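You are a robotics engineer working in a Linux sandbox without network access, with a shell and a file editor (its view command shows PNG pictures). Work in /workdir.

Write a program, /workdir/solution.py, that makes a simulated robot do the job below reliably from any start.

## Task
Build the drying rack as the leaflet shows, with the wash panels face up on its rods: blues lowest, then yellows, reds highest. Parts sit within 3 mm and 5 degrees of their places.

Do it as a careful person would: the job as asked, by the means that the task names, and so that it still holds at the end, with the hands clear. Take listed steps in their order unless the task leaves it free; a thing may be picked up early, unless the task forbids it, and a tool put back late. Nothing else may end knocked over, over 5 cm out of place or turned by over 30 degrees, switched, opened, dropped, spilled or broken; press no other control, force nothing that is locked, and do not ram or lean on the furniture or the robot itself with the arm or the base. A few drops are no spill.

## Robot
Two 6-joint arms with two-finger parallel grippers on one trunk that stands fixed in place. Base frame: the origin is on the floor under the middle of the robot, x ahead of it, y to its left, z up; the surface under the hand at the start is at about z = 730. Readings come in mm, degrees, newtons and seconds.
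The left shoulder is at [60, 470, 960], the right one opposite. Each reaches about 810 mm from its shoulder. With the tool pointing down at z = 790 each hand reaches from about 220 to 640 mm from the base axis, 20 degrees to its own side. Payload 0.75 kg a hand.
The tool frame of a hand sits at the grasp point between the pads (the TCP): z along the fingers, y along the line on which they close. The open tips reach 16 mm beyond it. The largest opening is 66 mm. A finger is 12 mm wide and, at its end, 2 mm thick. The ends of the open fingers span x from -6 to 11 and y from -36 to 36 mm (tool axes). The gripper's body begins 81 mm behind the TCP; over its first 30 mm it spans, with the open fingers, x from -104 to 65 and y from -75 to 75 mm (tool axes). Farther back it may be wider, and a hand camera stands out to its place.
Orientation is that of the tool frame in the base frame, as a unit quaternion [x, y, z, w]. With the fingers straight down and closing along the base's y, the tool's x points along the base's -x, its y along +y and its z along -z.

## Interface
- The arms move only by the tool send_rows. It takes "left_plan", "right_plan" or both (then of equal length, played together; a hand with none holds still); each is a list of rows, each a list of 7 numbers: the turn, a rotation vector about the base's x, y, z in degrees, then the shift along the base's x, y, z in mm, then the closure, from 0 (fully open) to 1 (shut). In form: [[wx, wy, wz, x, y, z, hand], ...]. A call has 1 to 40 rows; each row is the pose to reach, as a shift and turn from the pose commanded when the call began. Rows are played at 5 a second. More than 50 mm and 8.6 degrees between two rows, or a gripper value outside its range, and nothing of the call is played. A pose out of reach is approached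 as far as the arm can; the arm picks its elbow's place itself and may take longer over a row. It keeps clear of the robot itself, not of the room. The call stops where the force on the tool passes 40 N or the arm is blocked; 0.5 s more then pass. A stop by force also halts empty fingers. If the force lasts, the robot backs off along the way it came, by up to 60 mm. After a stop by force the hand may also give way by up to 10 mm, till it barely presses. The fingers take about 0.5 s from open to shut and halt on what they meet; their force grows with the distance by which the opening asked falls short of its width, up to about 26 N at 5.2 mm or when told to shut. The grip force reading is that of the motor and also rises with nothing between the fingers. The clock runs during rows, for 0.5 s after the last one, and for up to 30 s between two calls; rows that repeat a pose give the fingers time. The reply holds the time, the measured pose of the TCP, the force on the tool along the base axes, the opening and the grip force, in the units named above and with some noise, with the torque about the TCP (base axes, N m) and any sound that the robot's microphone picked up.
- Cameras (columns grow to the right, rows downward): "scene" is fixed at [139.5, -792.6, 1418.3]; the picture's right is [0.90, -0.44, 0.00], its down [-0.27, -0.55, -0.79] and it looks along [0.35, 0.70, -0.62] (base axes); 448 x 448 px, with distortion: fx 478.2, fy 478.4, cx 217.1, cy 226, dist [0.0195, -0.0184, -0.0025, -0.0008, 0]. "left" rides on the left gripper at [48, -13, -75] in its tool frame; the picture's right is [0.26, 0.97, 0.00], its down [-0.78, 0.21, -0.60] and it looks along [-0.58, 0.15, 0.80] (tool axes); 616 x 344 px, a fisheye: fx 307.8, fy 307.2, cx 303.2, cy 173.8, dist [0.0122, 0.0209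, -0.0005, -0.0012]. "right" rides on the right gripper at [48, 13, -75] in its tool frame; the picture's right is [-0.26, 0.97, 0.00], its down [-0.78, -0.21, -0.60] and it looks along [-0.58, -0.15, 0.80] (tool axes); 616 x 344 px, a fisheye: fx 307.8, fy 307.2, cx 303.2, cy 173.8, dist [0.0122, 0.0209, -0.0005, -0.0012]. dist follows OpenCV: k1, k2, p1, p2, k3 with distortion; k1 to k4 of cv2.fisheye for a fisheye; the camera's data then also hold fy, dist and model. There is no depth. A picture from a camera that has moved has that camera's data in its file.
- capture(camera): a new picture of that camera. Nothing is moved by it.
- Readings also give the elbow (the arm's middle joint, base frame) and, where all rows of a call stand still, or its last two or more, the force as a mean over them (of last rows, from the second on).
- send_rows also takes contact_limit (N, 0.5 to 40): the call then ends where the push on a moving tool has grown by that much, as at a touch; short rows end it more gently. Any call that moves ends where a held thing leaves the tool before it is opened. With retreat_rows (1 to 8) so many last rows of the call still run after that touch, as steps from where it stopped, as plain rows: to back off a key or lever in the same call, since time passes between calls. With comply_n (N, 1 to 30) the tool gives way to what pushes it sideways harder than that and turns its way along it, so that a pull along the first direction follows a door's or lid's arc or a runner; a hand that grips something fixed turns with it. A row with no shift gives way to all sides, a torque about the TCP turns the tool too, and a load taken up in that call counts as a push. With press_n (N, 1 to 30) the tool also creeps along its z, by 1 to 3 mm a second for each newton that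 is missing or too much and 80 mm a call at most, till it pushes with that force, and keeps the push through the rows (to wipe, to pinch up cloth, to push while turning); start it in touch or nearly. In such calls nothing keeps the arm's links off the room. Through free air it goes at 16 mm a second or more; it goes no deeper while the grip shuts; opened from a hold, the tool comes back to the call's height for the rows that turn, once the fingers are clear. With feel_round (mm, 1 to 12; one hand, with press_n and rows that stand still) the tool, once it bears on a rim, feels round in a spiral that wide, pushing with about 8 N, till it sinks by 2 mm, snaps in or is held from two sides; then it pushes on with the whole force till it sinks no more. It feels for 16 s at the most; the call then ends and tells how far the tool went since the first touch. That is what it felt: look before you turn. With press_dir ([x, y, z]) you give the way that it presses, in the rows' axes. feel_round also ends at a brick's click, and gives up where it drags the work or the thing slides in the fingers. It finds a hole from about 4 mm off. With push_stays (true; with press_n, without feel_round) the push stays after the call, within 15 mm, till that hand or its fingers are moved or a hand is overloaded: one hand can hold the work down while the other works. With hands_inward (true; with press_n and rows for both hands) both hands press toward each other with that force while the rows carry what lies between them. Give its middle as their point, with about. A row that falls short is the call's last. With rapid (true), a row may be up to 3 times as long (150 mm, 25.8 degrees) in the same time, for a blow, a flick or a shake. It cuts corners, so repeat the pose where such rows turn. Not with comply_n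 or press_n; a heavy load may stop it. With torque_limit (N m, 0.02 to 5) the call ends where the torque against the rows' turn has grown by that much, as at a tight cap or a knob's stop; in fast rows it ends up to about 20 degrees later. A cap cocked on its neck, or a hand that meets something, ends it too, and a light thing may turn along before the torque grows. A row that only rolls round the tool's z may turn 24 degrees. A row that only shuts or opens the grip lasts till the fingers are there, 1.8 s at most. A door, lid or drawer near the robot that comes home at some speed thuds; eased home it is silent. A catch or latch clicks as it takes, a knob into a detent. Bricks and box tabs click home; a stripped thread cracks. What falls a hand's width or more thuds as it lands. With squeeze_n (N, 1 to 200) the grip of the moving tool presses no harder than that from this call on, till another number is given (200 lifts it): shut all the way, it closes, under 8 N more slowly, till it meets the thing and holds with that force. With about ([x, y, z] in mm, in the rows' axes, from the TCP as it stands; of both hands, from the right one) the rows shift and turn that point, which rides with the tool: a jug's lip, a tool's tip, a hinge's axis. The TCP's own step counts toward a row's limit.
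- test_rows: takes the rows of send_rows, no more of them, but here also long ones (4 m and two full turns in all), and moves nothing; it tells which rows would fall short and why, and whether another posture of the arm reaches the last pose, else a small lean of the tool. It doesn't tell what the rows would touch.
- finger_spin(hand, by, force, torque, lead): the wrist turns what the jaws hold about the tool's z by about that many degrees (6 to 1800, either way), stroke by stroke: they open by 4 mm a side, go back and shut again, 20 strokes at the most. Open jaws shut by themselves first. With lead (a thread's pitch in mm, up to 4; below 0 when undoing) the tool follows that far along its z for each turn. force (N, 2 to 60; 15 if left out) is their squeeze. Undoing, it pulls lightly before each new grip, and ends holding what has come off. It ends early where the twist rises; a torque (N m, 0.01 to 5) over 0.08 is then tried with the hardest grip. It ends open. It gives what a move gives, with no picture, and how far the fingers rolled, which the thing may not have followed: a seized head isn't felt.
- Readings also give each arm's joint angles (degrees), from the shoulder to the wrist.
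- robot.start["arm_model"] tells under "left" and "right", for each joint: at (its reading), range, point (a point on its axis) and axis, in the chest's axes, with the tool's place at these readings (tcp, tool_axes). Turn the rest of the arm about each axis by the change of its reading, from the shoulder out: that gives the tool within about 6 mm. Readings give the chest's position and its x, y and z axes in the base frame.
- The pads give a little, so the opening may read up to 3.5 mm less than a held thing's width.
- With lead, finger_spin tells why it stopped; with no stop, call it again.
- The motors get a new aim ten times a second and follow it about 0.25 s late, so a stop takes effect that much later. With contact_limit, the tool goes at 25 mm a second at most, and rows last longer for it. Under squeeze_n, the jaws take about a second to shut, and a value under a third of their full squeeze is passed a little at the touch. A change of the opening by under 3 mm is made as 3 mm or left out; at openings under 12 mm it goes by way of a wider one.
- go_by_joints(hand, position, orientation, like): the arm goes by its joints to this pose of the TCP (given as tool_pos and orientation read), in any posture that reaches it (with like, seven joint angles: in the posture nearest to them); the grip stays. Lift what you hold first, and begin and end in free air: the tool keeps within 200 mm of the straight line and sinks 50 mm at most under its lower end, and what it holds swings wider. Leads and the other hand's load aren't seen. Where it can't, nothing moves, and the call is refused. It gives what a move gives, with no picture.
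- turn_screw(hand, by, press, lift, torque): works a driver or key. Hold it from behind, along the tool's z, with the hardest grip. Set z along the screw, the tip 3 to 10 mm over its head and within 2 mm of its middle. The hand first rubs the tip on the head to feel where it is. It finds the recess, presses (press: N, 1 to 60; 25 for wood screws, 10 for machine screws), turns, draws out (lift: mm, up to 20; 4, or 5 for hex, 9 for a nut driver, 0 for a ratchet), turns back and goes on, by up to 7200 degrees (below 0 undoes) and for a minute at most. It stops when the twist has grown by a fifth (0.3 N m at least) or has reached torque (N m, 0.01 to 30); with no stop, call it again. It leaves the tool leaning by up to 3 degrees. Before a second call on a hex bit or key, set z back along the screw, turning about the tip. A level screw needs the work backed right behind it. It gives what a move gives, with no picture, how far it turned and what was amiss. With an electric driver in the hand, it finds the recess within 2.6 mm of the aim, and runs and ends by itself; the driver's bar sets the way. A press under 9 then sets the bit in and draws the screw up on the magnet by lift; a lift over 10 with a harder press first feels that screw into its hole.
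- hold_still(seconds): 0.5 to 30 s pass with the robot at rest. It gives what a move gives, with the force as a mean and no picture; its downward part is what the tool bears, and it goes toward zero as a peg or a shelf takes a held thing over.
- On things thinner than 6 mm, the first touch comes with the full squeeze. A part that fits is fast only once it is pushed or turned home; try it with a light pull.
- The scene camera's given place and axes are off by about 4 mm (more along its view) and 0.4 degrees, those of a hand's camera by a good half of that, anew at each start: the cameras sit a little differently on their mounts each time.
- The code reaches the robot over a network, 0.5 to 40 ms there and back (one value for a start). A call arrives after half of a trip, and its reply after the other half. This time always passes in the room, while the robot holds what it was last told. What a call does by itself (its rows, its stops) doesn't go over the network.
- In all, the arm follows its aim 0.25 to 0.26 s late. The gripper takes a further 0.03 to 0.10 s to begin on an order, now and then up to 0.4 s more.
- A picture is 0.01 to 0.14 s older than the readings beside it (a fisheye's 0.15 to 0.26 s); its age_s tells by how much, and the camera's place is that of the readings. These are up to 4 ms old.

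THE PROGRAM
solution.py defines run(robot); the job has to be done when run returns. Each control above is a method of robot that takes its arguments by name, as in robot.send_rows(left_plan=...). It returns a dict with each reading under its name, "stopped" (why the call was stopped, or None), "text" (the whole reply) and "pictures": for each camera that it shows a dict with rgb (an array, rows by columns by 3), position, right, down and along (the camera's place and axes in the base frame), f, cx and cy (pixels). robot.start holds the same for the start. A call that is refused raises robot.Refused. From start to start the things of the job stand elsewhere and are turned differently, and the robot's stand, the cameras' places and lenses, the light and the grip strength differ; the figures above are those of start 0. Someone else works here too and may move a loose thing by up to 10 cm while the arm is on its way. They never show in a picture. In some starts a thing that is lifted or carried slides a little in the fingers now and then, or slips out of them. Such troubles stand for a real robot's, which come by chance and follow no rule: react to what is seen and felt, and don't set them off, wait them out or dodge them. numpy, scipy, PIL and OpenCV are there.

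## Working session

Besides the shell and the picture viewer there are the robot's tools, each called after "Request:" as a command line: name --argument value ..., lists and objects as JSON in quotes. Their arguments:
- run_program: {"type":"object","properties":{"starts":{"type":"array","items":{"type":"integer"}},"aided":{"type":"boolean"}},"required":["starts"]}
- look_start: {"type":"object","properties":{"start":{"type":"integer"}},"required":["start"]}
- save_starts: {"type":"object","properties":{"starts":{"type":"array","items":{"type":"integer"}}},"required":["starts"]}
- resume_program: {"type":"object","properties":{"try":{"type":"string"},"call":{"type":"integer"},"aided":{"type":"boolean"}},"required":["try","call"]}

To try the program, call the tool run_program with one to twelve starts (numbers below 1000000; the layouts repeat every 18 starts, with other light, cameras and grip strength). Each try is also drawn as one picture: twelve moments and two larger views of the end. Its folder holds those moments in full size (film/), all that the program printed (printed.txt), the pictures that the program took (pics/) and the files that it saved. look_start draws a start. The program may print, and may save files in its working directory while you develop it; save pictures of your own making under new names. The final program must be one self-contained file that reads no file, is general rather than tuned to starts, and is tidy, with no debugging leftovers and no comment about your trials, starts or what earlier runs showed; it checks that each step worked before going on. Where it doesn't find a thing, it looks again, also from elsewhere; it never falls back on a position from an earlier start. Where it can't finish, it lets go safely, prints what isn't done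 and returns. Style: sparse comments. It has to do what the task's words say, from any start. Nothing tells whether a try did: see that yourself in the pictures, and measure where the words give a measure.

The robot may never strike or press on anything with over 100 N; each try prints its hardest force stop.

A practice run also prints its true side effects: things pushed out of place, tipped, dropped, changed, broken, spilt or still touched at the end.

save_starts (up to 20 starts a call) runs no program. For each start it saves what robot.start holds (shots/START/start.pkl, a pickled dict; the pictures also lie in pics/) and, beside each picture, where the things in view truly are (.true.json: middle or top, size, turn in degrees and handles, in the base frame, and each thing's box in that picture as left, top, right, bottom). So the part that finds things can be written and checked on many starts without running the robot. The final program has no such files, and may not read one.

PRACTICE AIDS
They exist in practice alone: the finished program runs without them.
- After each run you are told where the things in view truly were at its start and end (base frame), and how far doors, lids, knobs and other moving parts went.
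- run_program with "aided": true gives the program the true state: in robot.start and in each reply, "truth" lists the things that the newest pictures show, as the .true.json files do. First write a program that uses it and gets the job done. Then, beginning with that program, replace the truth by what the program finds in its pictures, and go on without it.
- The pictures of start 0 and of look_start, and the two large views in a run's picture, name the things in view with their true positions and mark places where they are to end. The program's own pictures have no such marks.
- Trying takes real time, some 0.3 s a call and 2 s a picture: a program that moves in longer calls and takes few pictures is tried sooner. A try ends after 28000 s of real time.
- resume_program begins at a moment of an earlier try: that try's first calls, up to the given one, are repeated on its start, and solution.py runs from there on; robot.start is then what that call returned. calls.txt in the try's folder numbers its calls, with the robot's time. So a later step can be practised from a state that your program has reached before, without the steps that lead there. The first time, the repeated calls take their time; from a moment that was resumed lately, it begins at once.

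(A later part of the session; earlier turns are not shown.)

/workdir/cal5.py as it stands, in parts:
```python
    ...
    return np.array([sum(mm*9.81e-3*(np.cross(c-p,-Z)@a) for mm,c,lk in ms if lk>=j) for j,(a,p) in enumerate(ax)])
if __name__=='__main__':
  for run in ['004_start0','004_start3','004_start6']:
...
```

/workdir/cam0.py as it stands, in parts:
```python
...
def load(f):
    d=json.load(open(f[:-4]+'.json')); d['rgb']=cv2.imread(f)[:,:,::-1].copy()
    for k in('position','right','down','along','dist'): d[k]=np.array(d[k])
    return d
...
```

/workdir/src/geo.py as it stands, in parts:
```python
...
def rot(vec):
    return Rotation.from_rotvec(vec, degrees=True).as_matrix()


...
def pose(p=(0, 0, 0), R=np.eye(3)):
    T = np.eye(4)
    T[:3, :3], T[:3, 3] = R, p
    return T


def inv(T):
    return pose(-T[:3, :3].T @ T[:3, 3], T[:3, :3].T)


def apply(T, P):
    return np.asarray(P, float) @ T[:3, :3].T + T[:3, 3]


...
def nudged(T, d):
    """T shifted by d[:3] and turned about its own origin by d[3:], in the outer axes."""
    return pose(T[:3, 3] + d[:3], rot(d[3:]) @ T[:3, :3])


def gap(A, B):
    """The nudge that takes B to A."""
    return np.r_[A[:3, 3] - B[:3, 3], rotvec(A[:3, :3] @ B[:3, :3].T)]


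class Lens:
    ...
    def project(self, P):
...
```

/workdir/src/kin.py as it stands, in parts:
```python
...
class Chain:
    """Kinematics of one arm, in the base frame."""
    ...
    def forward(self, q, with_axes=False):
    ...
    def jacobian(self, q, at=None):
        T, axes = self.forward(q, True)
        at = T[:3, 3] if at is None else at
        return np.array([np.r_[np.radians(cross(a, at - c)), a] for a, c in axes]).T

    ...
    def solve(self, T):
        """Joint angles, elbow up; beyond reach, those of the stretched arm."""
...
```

```bash
cd /workdir; cat > t_fr.py <<'EOF'
import pickle,sys
exec(open('src/geo.py').read()+open('src/kin.py').read())
np.set_printoptions(precision=2,suppress=True,linewidth=200,formatter={'float':lambda v:'%5.2f'%v})
for run in('006_start0','006_start19'):
  M,LOG=pickle.load(open(f'runs/{run}/log.pkl','rb'))
  ch={h:Chain(M[h],pose((0,0,960))) for h in('left','right')};G={}
  for k,(h,tag,T,o) in enumerate(LOG):
    c=ch[h];q=np.array(o[h+'_joint angles'])[c.used];lead=c.solve(T)-q
    tau=(c.jacobian(q)*np.array([[1e-3]]*3+[[np.pi/180]]*3)*180/np.pi).T@np.r_[o[h+'_force'],o[h+'_wrist_torque']]
    G.setdefault((h,tag),[]).append((lead,tau))
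    if run=='006_start0' and h=='right' and 147<k<184 and k%1==0: print(tag,'q',q,'lead',lead,'tau',tau[:3])
  for (h,tag),v in G.items():
    if tag[:3]=='tri':
        L=np.array([x[0] for x in v]);t=np.array([x[1] for x in v]);lo,hi=L[[16,17]].mean(0),L[[28,29]].mean(0)
        print(run,h[0],tag,'bias',(lo+hi)/2,'dead',np.abs(hi-lo)/2,'kp',np.array([np.polyfit(L[:,j],t[:,j],1)[0] for j in range(6)]))
EOF
python3 t_fr.py
```

```text
wait q [32.30  5.40 123.80  1.50 51.10 31.90] lead [ 0.69  1.75 -1.15 -0.64 -0.07  1.00] tau [ 0.24  0.06  0.26]
big q [38.70 42.80 64.40  0.40 73.10 38.80] lead [ 0.29  1.52 -2.61 -0.36  0.82  0.13] tau [-0.18  0.16  0.93]
wait q [38.70 42.80 64.40  0.40 73.10 38.80] lead [ 0.29  1.52 -2.61 -0.36  0.82  0.13] tau [ 0.21  0.31  0.98]
wait q [38.70 42.80 64.40  0.40 73.10 38.80] lead [ 0.29  1.52 -2.61 -0.36  0.82  0.13] tau [-0.26  0.36  1.08]
wait q [38.70 42.80 64.30  0.40 73.10 38.80] lead [ 0.29  1.52 -2.51 -0.36  0.82  0.13] tau [ 0.25  0.47  0.86]
tri1 q [38.70 43.00 64.10  0.40 73.20 38.80] lead [ 0.39  1.50 -2.52 -0.25  0.85  0.23] tau [-0.21 -0.10  0.71]
tri1 q [38.80 43.30 63.80  0.40 73.20 39.00] lead [ 0.40  1.39 -2.43 -0.14  0.98  0.14] tau [-0.42  0.02  1.03]
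tri1 q [38.90 43.40 63.80  0.40 73.10 39.10] lead [ 0.41  1.48 -2.65 -0.04  1.21  0.15] tau [-0.65  0.40  0.96]
tri1 q [39.00 43.60 63.60  0.90 73.10 39.10] lead [ 0.41  1.46 -2.66 -0.43  1.35  0.25] tau [-0.27  0.06  0.77]
tri1 q [39.10 43.80 63.50  0.90 73.10 39.10] lead [ 0.42  1.45 -2.77 -0.32  1.48  0.36] tau [ 0.01  0.09  1.03]
tri1 q [39.30 44.00 63.10  0.80 73.40 39.30] lead [ 0.33  1.44 -2.59 -0.12  1.31  0.27] tau [-0.33 -0.10  0.70]
tri1 q [39.30 44.10 62.90  0.80 73.60 39.30] lead [ 0.22  1.15 -2.17 -0.22  0.98  0.16] tau [ 0.34  0.16  0.94]
tri1 q [39.30 44.10 62.80  0.80 73.70 39.30] lead [ 0.11  0.96 -1.86 -0.33  0.75  0.05] tau [ 0.25 -0.41  0.42]
tri1 q [39.30 44.10 62.80  0.80 73.80 39.30] lead [ 0.01  0.78 -1.65 -0.44  0.51 -0.05] tau [ 0.17  0.39  1.18]
tri1 q [39.30 44.10 62.80  0.60 73.50 39.10] lead [-0.10  0.59 -1.43 -0.34  0.68  0.04] tau [-0.06  0.20  0.09]
tri1 q [39.30 44.10 62.90  0.60 73.50 39.00] lead [-0.21  0.40 -1.32 -0.45  0.55  0.03] tau [-0.01 -0.47 -0.77]
tri1 q [39.30 44.10 62.90  0.40 73.40 38.90] lead [-0.31  0.22 -1.11 -0.36  0.51  0.03] tau [ 0.09 -0.47 -0.79]
tri1 q [39.20 44.10 63.00  0.40 73.30 38.90] lead [-0.32  0.03 -0.99 -0.46  0.48 -0.08] tau [ 0.09 -0.11 -0.53]
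tri1 q [39.10 44.10 63.00  0.40 73.30 38.80] lead [-0.33 -0.16 -0.78 -0.57  0.35 -0.09] tau [ 0.07 -0.29 -0.64]
tri1 q [39.00 44.10 63.70  0.40 72.70 38.70] lead [-0.33 -0.34 -1.27 -0.68  0.81 -0.10] tau [ 0.06  0.14 -0.66]
tri1 q [38.80 44.10 64.00  0.30 72.60 38.50] lead [-0.24 -0.53 -1.35 -0.68  0.78 -0.00] tau [-0.43 -0.08 -1.11]
tri1 q [38.80 44.00 64.00 -0.10 72.60 38.50] lead [-0.35 -0.62 -1.14 -0.39  0.65 -0.11] tau [ 0.15  0.51 -0.91]
tri1 q [38.60 43.90 64.10 -0.10 72.60 38.40] lead [-0.25 -0.70 -1.03 -0.49  0.51 -0.12] tau [ 0.68  0.27 -0.89]
tri1 q [38.60 43.90 64.10 -0.10 72.60 38.40] lead [-0.15 -0.52 -1.24 -0.39  0.65 -0.01] tau [-0.16  0.64 -0.60]
tri1 q [38.60 43.90 64.10 -0.10 72.60 38.40] lead [-0.04 -0.33 -1.45 -0.28  0.78  0.10] tau [-0.11 -0.33 -1.06]
tri1 q [38.60 43.90 64.10 -0.10 72.60 38.40] lead [ 0.07 -0.14 -1.67 -0.18  0.91  0.20] tau [ 0.28  0.23 -0.57]
tri1 q [38.60 43.90 63.80  0.20 73.10 38.40] lead [ 0.17  0.04 -1.58 -0.37  0.55  0.31] tau [ 0.40  0.74  0.71]
tri1 q [38.60 43.90 63.80  0.20 73.10 38.40] lead [ 0.28  0.23 -1.79 -0.26  0.68  0.42] tau [-0.16  0.01  0.40]
tri1 q [38.60 43.90 63.80  0.20 73.00 38.40] lead [ 0.39  0.42 -2.01 -0.16  0.91  0.53] tau [-0.28  0.23  0.40]
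tri1 q [38.80 43.90 63.80  0.30 72.90 38.50] lead [ 0.29  0.60 -2.22 -0.15  1.15  0.53] tau [-0.20  0.03  0.12]
tri1 q [38.80 43.90 63.50  0.30 73.20 38.60] lead [ 0.40  0.79 -2.13 -0.04  0.98  0.54] tau [ 0.26  0.43  1.00]
tri1 q [39.00 43.90 63.50  0.30 73.20 38.70] lead [ 0.31  0.98 -2.35  0.06  1.11  0.55] tau [-0.30  0.07  0.49]
tri1 q [39.00 44.00 62.90  0.80 73.60 38.90] lead [ 0.41  1.06 -1.96 -0.33  0.85  0.45] tau [ 0.07  0.21  0.74]
tri1 q [39.00 44.20 62.90  0.80 73.60 39.00] lead [ 0.52  1.05 -2.17 -0.22  0.98  0.46] tau [-0.12  0.47  1.34]
tri1 q [39.10 44.30 62.70  0.80 73.60 39.20] lead [ 0.53  1.14 -2.19 -0.12  1.11  0.37] tau [-0.10  0.07  1.03]
wait q [39.20 44.40 62.60  0.80 73.60 39.20] lead [ 0.43  1.04 -2.09 -0.12  1.11  0.37] tau [-0.24  0.96  1.42]
006_start0 l tri0 bias [ 0.16  0.85 -0.54 -0.72 -0.27  0.56] dead [ 0.16  0.58  0.59  0.26  0.17  0.04] kp [-0.31  0.26 -1.50 -0.26  1.27 -0.01]
006_start0 l tri1 bias [ 0.16 -0.13 -1.08 -0.46  0.64  0.37] dead [ 0.26  0.83  0.50  0.19  0.11  0.14] kp [-0.25  0.29 -1.66 -0.19  2.22 -0.06]
006_start0 l tri2 bias [ 0.13 -0.30 -1.22 -0.29  0.86  0.39] dead [ 0.24  0.93  0.57  0.24  0.18  0.16] kp [-0.84 -0.04 -1.27  0.10  1.36 -0.07]
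006_start0 r tri0 bias [ 0.39  1.17 -0.68 -0.61 -0.32  0.77] dead [ 0.23  0.66  0.54  0.21  0.17  0.21] kp [-0.18  0.01 -1.28 -0.43  1.30 -0.11]
006_start0 r tri1 bias [ 0.11  0.22 -1.63 -0.31  0.81  0.15] dead [ 0.41  0.88  0.55  0.14  0.23  0.26] kp [-0.34 -0.03 -1.12 -0.32  1.34 -0.12]
006_start0 r tri2 bias [ 0.03  0.07 -1.95  0.17  1.12 -0.14] dead [ 0.29  0.95  0.60  0.29  0.18  0.19] kp [-1.04 -0.05 -1.68  0.06  0.52 -0.06]
006_start19 l tri0 bias [ 0.08  1.01 -0.64 -0.25 -0.24  0.19] dead [ 0.28  0.66  0.59  0.03  0.22  0.13] kp [-0.17  0.03 -1.30 -0.30  1.07 -0.07]
006_start19 l tri1 bias [ 0.00 -0.13 -0.95  0.04  0.54  0.10] dead [ 0.26  0.98  0.72  0.29  0.26  0.21] kp [-0.41  0.13 -1.20 -0.28  1.36 -0.09]
006_start19 l tri2 bias [-0.00 -0.28 -1.44  0.28  0.96 -0.08] dead [ 0.26  0.95  0.55  0.11  0.13  0.04] kp [-1.34 -0.16 -1.18  0.01  0.14 -0.07]
006_start19 r tri0 bias [ 0.27  1.17 -0.80 -0.64 -0.14  0.59] dead [ 0.16  0.56  0.47  0.23  0.04  0.06] kp [-0.14  0.14 -1.44 -0.19  0.69 -0.06]
006_start19 r tri1 bias [ 0.06  0.15 -1.51 -0.31  0.65  0.04] dead [ 0.31  0.95  0.57  0.29  0.18  0.24] kp [-0.36  0.20 -1.38 -0.44  1.00 -0.08]
006_start19 r tri2 bias [ 0.04 -0.02 -1.88  0.16  1.16 -0.24] dead [ 0.34  0.95  0.62  0.29  0.18  0.11] kp [-0.75 -0.21 -1.01  0.01  0.78 -0.03]
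```

```bash
cd /workdir
cat src/geo.py src/kin.py > solution.py; cat >> solution.py <<'EOF'
import pickle
DOWN=np.diag([-1.,1,-1])
def P(p,tilt=0,yaw=0): return pose(p,rot(Z*yaw)@rot(-Y*tilt)@DOWN)
def run(robot):
    LOG=[];rng=np.random.default_rng(0)
    for h,sg in(('left',1),('right',-1)):
        ch=Chain(robot.start['arm_model'][h],pose((0,0,960)));o=robot.start
        cmd=pose(o[h+'_tool_pos'],Rotation.from_quat(o[h+'_orientation']).as_matrix())
        def play(Ts,tag=''):
            nonlocal cmd
            rows=[[*map(float,gap(T,cmd)[3:]),*map(float,gap(T,cmd)[:3]),0] for T in Ts]
            o=robot.send_rows(**{h+'_plan':rows});cmd=Ts[-1]
            LOG.append((h,tag,cmd,{k:v for k,v in o.items() if k not in('pictures','text')}))
        def line(A,B,step=30):
            d=gap(B,A);n=int(max(np.linalg.norm(d[:3])/step,np.linalg.norm(d[3:])/6))+1
            return [nudged(A,d*(i+1)/n) for i in range(n)]
        for k,T in enumerate((P((470,sg*130,850)),P((560,sg*80,840),35))):
            play(line(cmd,T)+[T]*3)
            A=np.array([.5,1.3,-1.1,.5,.6,.5])
            for mode in ('none','d1 1','d1 2','d1 3','d2 1','d2 1.5','d2 2.2','d3 1.3','app'):
                for i in range(8):
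                    t=nudged(T,np.r_[rng.uniform(-4,4,3),rng.uniform(-.7,.7,3)]);q=ch.solve(t);f=lambda s:ch.forward(q+A*s)@inv(ch.forward(q))@t
                    if mode=='none': Ts=[t]*3
                    elif mode=='app': Ts=[f(-3)]*3+[f(-3+.5*j) for j in range(1,7)]+[t]
                    else:
                        per=int(mode[1]);a=float(mode[3:]);n=12 if per==1 else 8
                        Ts=[f(a*(-1)**j*(1-.7*j/n)) for j in range(n) for _ in range(per)]+[t]
                    play(Ts,'%d %s'%(k,mode))
        play(line(cmd,P((330,sg*300,960))))
    pickle.dump((robot.start['arm_model'],LOG),open('log.pkl','wb'))
EOF
cat > t_fr.py <<'EOF'
import pickle,sys
exec(open('src/geo.py').read()+open('src/kin.py').read())
np.set_printoptions(precision=2,suppress=True,linewidth=200,formatter={'float':lambda v:'%5.2f'%v})
for run in sys.argv[1:]:
  M,LOG=pickle.load(open(f'runs/{run}/log.pkl','rb'))
  ch={h:Chain(M[h],pose((0,0,960))) for h in('left','right')};G={}
  for k,(h,tag,T,o) in enumerate(LOG):
    c=ch[h];q=np.array(o[h+'_joint angles'])[c.used];lead=c.solve(T)-q
    G.setdefault((tag,h),[]).append(np.r_[gap(pose(o[h+'_tool_pos'],Rotation.from_quat(o[h+'_orientation']).as_matrix()),T),lead])
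  for (tag,h),v in sorted(G.items()):
    if tag: print(h[0],'%-9s'%tag,'sd',np.std(v,0)[:6],'joint sd',np.std(v,0)[6:],'mean',np.mean(v,0)[:3])
EOF
```

```text
(no output)
```

Request:
run_program --starts '[0]'

```text
start 0: the program crashed; ended at 61 s after 26 calls; force stops 0; side effects: none; picture: runs/007_start0/film.png
truly, at the start (base frame, mm): notched side middle [525.0, 120.0, 765.0], turned -90.0 degrees; rack rod middle [300.0, 240.0, 754.0], turned -90.0 degrees; ultramarine wash panel middle [364.0, -330.0, 753.0], turned -90.0 degrees; notched side middle [525.0, 168.0, 765.0], turned -90.0 degrees; rack rod middle [340.0, 240.0, 754.0], turned -90.0 degrees; phthalo blue wash panel middle [516.0, -245.0, 753.0], turned -90.0 degrees; notched side middle [525.0, 216.0, 765.0], turned -90.0 degrees; rack rod middle [380.0, 240.0, 754.0], turned -90.0 degrees; gamboge wash panel middle [364.0, -415.0, 753.0], turned -90.0 degrees; notched side middle [525.0, 264.0, 765.0], turned -90.0 degrees; rack rod middle [420.0, 240.0, 754.0], turned -90.0 degrees; lemon yellow wash panel middle [516.0, -330.0, 753.0], turned -90.0 degrees; notched side middle [562.0, 307.0, 765.0], turned 83.0 degrees; rack rod middle [300.0, -45.0, 754.0], turned -90.0 degrees; scarlet wash panel middle [516.0, -415.0, 753.0], turned -90.0 degrees; notched side middle [477.0, 426.0, 738.0], turned 6.0 degrees
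truly, at the end (base frame, mm): notched side middle [525.0, 120.0, 765.0], turned -90.0 degrees; rack rod middle [300.0, 240.0, 754.0], turned -90.0 degrees; ultramarine wash panel middle [364.0, -330.0, 753.0], turned -90.0 degrees; notched side middle [525.0, 168.0, 765.0], turned -90.0 degrees; rack rod middle [340.0, 240.0, 754.0], turned -90.0 degrees; phthalo blue wash panel middle [516.0, -245.0, 753.0], turned -90.0 degrees; notched side middle [525.0, 216.0, 765.0], turned -90.0 degrees; rack rod middle [380.0, 240.0, 754.0], turned -90.0 degrees; gamboge wash panel middle [364.0, -415.0, 753.0], turned -90.0 degrees; notched side middle [525.0, 264.0, 765.0], turned -90.0 degrees; rack rod middle [420.0, 240.0, 754.0], turned -90.0 degrees; lemon yellow wash panel middle [516.0, -330.0, 753.0], turned -90.0 degrees; notched side middle [562.0, 307.0, 765.0], turned 83.0 degrees; rack rod middle [300.0, -45.0, 754.0], turned -90.0 degrees; scarlet wash panel middle [516.0, -415.0, 753.0], turned -90.0 degrees; notched side middle [477.0, 426.0, 738.0], turned 6.0 degrees
Traceback (most recent call last):
  File "solution.py", line 180, in run
    play(Ts,'%d %s'%(k,mode))
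    ~~~~^^^^^^^^^^^^^^^^^^^^^
  File "solution.py", line 164, in play
    o=robot.send_rows(**{h+'_plan':rows});cmd=Ts[-1]
Refused: row 2 steps farther than a row can; nothing moved
```

```bash
cd /workdir; python3 t_fr.py 007_start0
```

```text
Traceback (most recent call last):
  File "/workdir/t_fr.py", line 5, in <module>
    M,LOG=pickle.load(open(f'runs/{run}/log.pkl','rb'))
                      ~~~~^^^^^^^^^^^^^^^^^^^^^^^^^^^^
FileNotFoundError: [Errno 2] No such file or directory: 'runs/007_start0/log.pkl'
```

```bash
cd /workdir; sed -i "s/'d1 1','d1 2','d1 3','d2 1','d2 1.5','d2 2.2','d3 1.3'/'d1 1','d1 1.3','d1 1.6','d2 1','d2 1.3','d2 1.6','d3 1.2'/; s/A=np.array(\[.5,1.3,-1.1,.5,.6,.5\])/A=np.array([.5,1.3,-1.1,.5,-.6,.5])/; s/Ts=\[f(-3)\]\*3+/Ts=[f(-1.5)]+[f(-3)]*2+/" solution.py
```

```text
(no output)
```

Request:
run_program --starts '[0]'

```text
start 0: the program ran to its end; ended at 986 s after 294 calls; force stops 0; side effects: none; picture: runs/008_start0/film.png
truly, at the start (base frame, mm): notched side middle [525.0, 120.0, 765.0], turned -90.0 degrees; rack rod middle [300.0, 240.0, 754.0], turned -90.0 degrees; ultramarine wash panel middle [364.0, -330.0, 753.0], turned -90.0 degrees; notched side middle [525.0, 168.0, 765.0], turned -90.0 degrees; rack rod middle [340.0, 240.0, 754.0], turned -90.0 degrees; phthalo blue wash panel middle [516.0, -245.0, 753.0], turned -90.0 degrees; notched side middle [525.0, 216.0, 765.0], turned -90.0 degrees; rack rod middle [380.0, 240.0, 754.0], turned -90.0 degrees; gamboge wash panel middle [364.0, -415.0, 753.0], turned -90.0 degrees; notched side middle [525.0, 264.0, 765.0], turned -90.0 degrees; rack rod middle [420.0, 240.0, 754.0], turned -90.0 degrees; lemon yellow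 wash panel middle [516.0, -330.0, 753.0], turned -90.0 degrees; notched side middle [562.0, 307.0, 765.0], turned 83.0 degrees; rack rod middle [300.0, -45.0, 754.0], turned -90.0 degrees; scarlet wash panel middle [516.0, -415.0, 753.0], turned -90.0 degrees; notched side middle [477.0, 426.0, 738.0], turned 6.0 degrees
truly, at the end (base frame, mm): notched side middle [525.0, 120.0, 765.0], turned -90.0 degrees; rack rod middle [300.0, 240.0, 754.0], turned -90.0 degrees; ultramarine wash panel middle [364.0, -330.0, 753.0], turned -90.0 degrees; notched side middle [525.0, 168.0, 765.0], turned -90.0 degrees; rack rod middle [340.0, 240.0, 754.0], turned -90.0 degrees; phthalo blue wash panel middle [516.0, -245.0, 753.0], turned -90.0 degrees; notched side middle [525.0, 216.0, 765.0], turned -90.0 degrees; rack rod middle [380.0, 240.0, 754.0], turned -90.0 degrees; gamboge wash panel middle [364.0, -415.0, 753.0], turned -90.0 degrees; notched side middle [525.0, 264.0, 765.0], turned -90.0 degrees; rack rod middle [420.0, 240.0, 754.0], turned -90.0 degrees; lemon yellow wash panel middle [516.0, -330.0, 753.0], turned -90.0 degrees; notched side middle [562.0, 307.0, 765.0], turned 83.0 degrees; rack rod middle [300.0, -45.0, 754.0], turned -90.0 degrees; scarlet wash panel middle [516.0, -415.0, 753.0], turned -90.0 degrees; notched side middle [477.0, 426.0, 738.0], turned 6.0 degrees
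```

```bash
cd /workdir; python3 t_fr.py 008_start0
```

```text
l 0 app     sd [ 0.52  0.67  0.35  0.08  0.09  0.13] joint sd [ 0.07  0.16  0.31  0.10  0.19  0.14] mean [-1.86  5.01 -1.54]
r 0 app     sd [ 0.46  0.45  0.42  0.09  0.18  0.14] joint sd [ 0.11  0.13  0.19  0.14  0.21  0.23] mean [-2.65 -5.84  0.19]
l 0 d1 1    sd [ 0.56  0.69  1.99  0.17  0.14  0.12] joint sd [ 0.06  0.26  0.14  0.07  0.15  0.13] mean [-3.12  2.02 -6.41]
r 0 d1 1    sd [ 1.26  0.87  3.12  0.18  0.29  0.11] joint sd [ 0.12  0.26  0.25  0.08  0.24  0.09] mean [-3.94 -3.28 -6.33]
l 0 d1 1.3  sd [ 0.72  0.69  1.89  0.13  0.15  0.10] joint sd [ 0.06  0.24  0.19  0.08  0.18  0.06] mean [-3.10  2.24 -6.91]
r 0 d1 1.3  sd [ 0.63  0.91  1.75  0.17  0.11  0.08] joint sd [ 0.09  0.19  0.22  0.09  0.18  0.10] mean [-4.25 -2.97 -6.94]
l 0 d1 1.6  sd [ 0.63  0.39  1.19  0.09  0.09  0.10] joint sd [ 0.04  0.09  0.32  0.07  0.23  0.06] mean [-3.24  2.40 -6.88]
r 0 d1 1.6  sd [ 0.34  0.84  1.37  0.16  0.11  0.09] joint sd [ 0.07  0.17  0.21  0.07  0.18  0.12] mean [-5.19 -3.16 -6.72]
l 0 d2 1    sd [ 0.59  0.66  1.53  0.17  0.17  0.09] joint sd [ 0.08  0.18  0.18  0.06  0.12  0.07] mean [-3.03  2.37 -6.49]
r 0 d2 1    sd [ 0.38  0.96  0.69  0.15  0.08  0.06] joint sd [ 0.07  0.05  0.16  0.09  0.14  0.12] mean [-4.71 -3.57 -5.92]
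l 0 d2 1.3  sd [ 0.58  0.55  1.06  0.13  0.14  0.10] joint sd [ 0.08  0.19  0.19  0.08  0.14  0.14] mean [-3.53  2.07 -6.69]
r 0 d2 1.3  sd [ 0.80  0.54  1.16  0.17  0.14  0.07] joint sd [ 0.03  0.16  0.32  0.06  0.27  0.06] mean [-4.68 -3.44 -5.57]
l 0 d2 1.6  sd [ 0.90  0.76  0.87  0.05  0.11  0.09] joint sd [ 0.07  0.29  0.42  0.07  0.28  0.14] mean [-3.77  3.12 -7.09]
r 0 d2 1.6  sd [ 0.36  0.76  0.58  0.11  0.10  0.08] joint sd [ 0.10  0.11  0.14  0.12  0.16  0.09] mean [-5.09 -3.86 -6.85]
l 0 d3 1.2  sd [ 1.00  0.73  1.01  0.14  0.13  0.12] joint sd [ 0.07  0.14  0.34  0.11  0.20  0.11] mean [-3.32  2.92 -6.86]
r 0 d3 1.2  sd [ 0.67  0.65  2.05  0.19  0.08  0.06] joint sd [ 0.06  0.17  0.26  0.09  0.21  0.06] mean [-5.07 -3.72 -6.11]
l 0 none    sd [ 0.93  1.37  3.84  0.25  0.20  0.33] joint sd [ 0.19  0.44  0.41  0.18  0.30  0.40] mean [-3.01  2.98 -5.03]
r 0 none    sd [ 1.57  1.31  2.30  0.19  0.16  0.26] joint sd [ 0.18  0.44  0.52  0.17  0.21  0.33] mean [-4.65 -1.47 -2.60]
l 1 app     sd [ 0.43  0.52  0.29  0.10  0.07  0.10] joint sd [ 0.05  0.11  0.22  0.15  0.15  0.23] mean [-1.96  5.71 -5.02]
r 1 app     sd [ 0.35  0.42  0.34  0.18  0.07  0.10] joint sd [ 0.06  0.08  0.19  0.09  0.17  0.16] mean [-2.29 -6.49 -2.99]
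l 1 d1 1    sd [ 0.92  0.65  2.37  0.15  0.14  0.19] joint sd [ 0.08  0.21  0.24  0.14  0.17  0.11] mean [-3.40  2.32 -9.97]
r 1 d1 1    sd [ 1.17  1.23  3.62  0.27  0.29  0.21] joint sd [ 0.11  0.38  0.28  0.15  0.19  0.23] mean [-5.12 -3.63 -10.58]
l 1 d1 1.3  sd [ 0.87  0.72  2.05  0.15  0.19  0.17] joint sd [ 0.05  0.16  0.23  0.18  0.17  0.19] mean [-3.70  3.21 -11.70]
r 1 d1 1.3  sd [ 0.88  0.86  2.27  0.13  0.17  0.11] joint sd [ 0.10  0.24  0.36  0.12  0.20  0.17] mean [-4.75 -4.17 -10.98]
l 1 d1 1.6  sd [ 0.65  1.00  1.94  0.16  0.14  0.11] joint sd [ 0.08  0.15  0.22  0.08  0.17  0.17] mean [-3.45  3.11 -11.33]
r 1 d1 1.6  sd [ 0.47  0.91  1.94  0.14  0.14  0.14] joint sd [ 0.06  0.14  0.19  0.12  0.16  0.12] mean [-4.96 -4.40 -11.66]
l 1 d2 1    sd [ 0.52  0.67  1.77  0.18  0.10  0.14] joint sd [ 0.04  0.13  0.23  0.14  0.18  0.15] mean [-3.23  4.21 -12.35]
r 1 d2 1    sd [ 0.91  0.84  1.87  0.20  0.13  0.09] joint sd [ 0.08  0.14  0.30  0.13  0.23  0.18] mean [-4.85 -4.61 -11.34]
l 1 d2 1.3  sd [ 0.48  1.10  1.32  0.18  0.11  0.13] joint sd [ 0.09  0.14  0.25  0.10  0.25  0.12] mean [-3.65  3.91 -12.53]
r 1 d2 1.3  sd [ 0.65  0.60  0.87  0.12  0.14  0.09] joint sd [ 0.05  0.16  0.26  0.16  0.20  0.16] mean [-5.16 -4.52 -10.56]
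l 1 d2 1.6  sd [ 0.65  1.21  1.43  0.16  0.20  0.14] joint sd [ 0.10  0.19  0.36  0.19  0.15  0.30] mean [-3.74  4.36 -12.04]
r 1 d2 1.6  sd [ 0.62  0.99  0.96  0.13  0.07  0.18] joint sd [ 0.11  0.13  0.24  0.15  0.27  0.17] mean [-5.29 -4.59 -11.62]
l 1 d3 1.2  sd [ 0.44  0.96  2.13  0.15  0.13  0.14] joint sd [ 0.06  0.17  0.25  0.12  0.25  0.12] mean [-4.07  4.11 -11.81]
r 1 d3 1.2  sd [ 0.63  1.10  1.27  0.15  0.11  0.14] joint sd [ 0.08  0.13  0.22  0.21  0.18  0.19] mean [-5.38 -4.67 -11.03]
l 1 none    sd [ 1.36  1.71  4.41  0.34  0.30  0.18] joint sd [ 0.19  0.60  0.42  0.25  0.20  0.29] mean [-2.75  3.25 -10.02]
r 1 none    sd [ 1.74  1.46  5.01  0.42  0.26  0.25] joint sd [ 0.19  0.62  0.42  0.30  0.16  0.29] mean [-3.59 -5.12 -9.70]
```

```bash
cd /workdir
cat > t_g.py <<'EOF'
import pickle,sys
exec(open('src/geo.py').read())
np.set_printoptions(precision=1,suppress=True,linewidth=200)
PICS=pickle.load(open('runs/005_start0/pics.pkl','rb'))
def rect(k,O,u,v,ur,vr,s=4,grid=10):
    p=PICS[k];L=Lens(p['pic']);U,V=np.meshgrid(np.arange(*ur,1/s),np.arange(*vr,1/s))
    W=np.array(O)+U[...,None]*u+V[...,None]*v;q=L.project(apply(inv(p['C']),W)).astype(np.float32)
    im=cv2.remap((255*(p['pic']['rgb'][:,:,::-1]/255.)**.7).astype(np.uint8),q[...,0],q[...,1],cv2.INTER_CUBIC)
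    if grid:
      for a in range(int(np.ceil(ur[0]/grid))*grid,int(ur[1]),grid):
        x=int((a-ur[0])*s);im[::4,x]=(0,255,0);cv2.putText(im,str(a),(x+1,10),0,.33,(0,0,255),1)
      for a in range(int(np.ceil(vr[0]/grid))*grid,int(vr[1]),grid):
        y=int((a-vr[0])*s);im[y,::4]=(0,255,0);cv2.putText(im,str(a),(0,y+10),0,.33,(0,0,255),1)
    return im
if __name__=='__main__':
    for k,p in enumerate(PICS): print(k,p['h'],p['tag'],p['T'][:3,3],end=' | ')
    T=PICS[19]['T']
    a=rect(21,T[:3,3]+T[:3,1]*-9,T[:3,0],T[:3,2],(-120,80),(-130,40),3.5)
    cv2.imwrite('v/a.png',a)
    ims=[cv2.resize((255*(PICS[k]['pic']['rgb'][:,:,::-1]/255.)**.5).astype(np.uint8),None,fx=2,fy=2,interpolation=cv2.INTER_CUBIC)[120:] for k in(0,2,4)]
    cv2.imwrite('v/b.png',np.vstack(ims))
EOF
python3 t_g.py
```

```text
0 right finger66 [465.  -80.5 813.5] | 1 right finger50 [465.7 -80.4 813.3] | 2 right finger30 [465.6 -80.9 813.1] | 3 right finger16 [466.  -80.  812.5] | 4 right finger0 [465.9 -81.  812.4] | 5 right peg [ 456.5 -134.1  802.2] | 6 right peg [ 438.6 -137.   798.2] | 7 right rodend [ 352.3 -151.4  806.9] | 8 right capend [ 380.  -149.9  800.9] | 9 right rodend [ 330.2 -171.2  799.5] | 10 right panel [ 431.1 -241.7  799.7] | 11 right panel [ 357.5 -271.6  789. ] | 12 right leaflet [ 544.7 -101.2  834. ] | 13 right leaflet [ 583.9 -122.2  803.1] | 14 right leaflet [585.  -78.2 806. ] | 15 left above [525.6 119.4 859.1] | 16 left pre [525.5 121.8 777.2] | 17 left held [525.7 121.7 777.7] | 18 left held [525.1 120.8 860.3] | 19 left held [430.4  60.3 929.5] | 20 right observe [430.6 -63.2 838.7] | 21 right observe [437.1 -24.6 850.8] | 22 right under [437.6 -24.1 851.9] | 
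```

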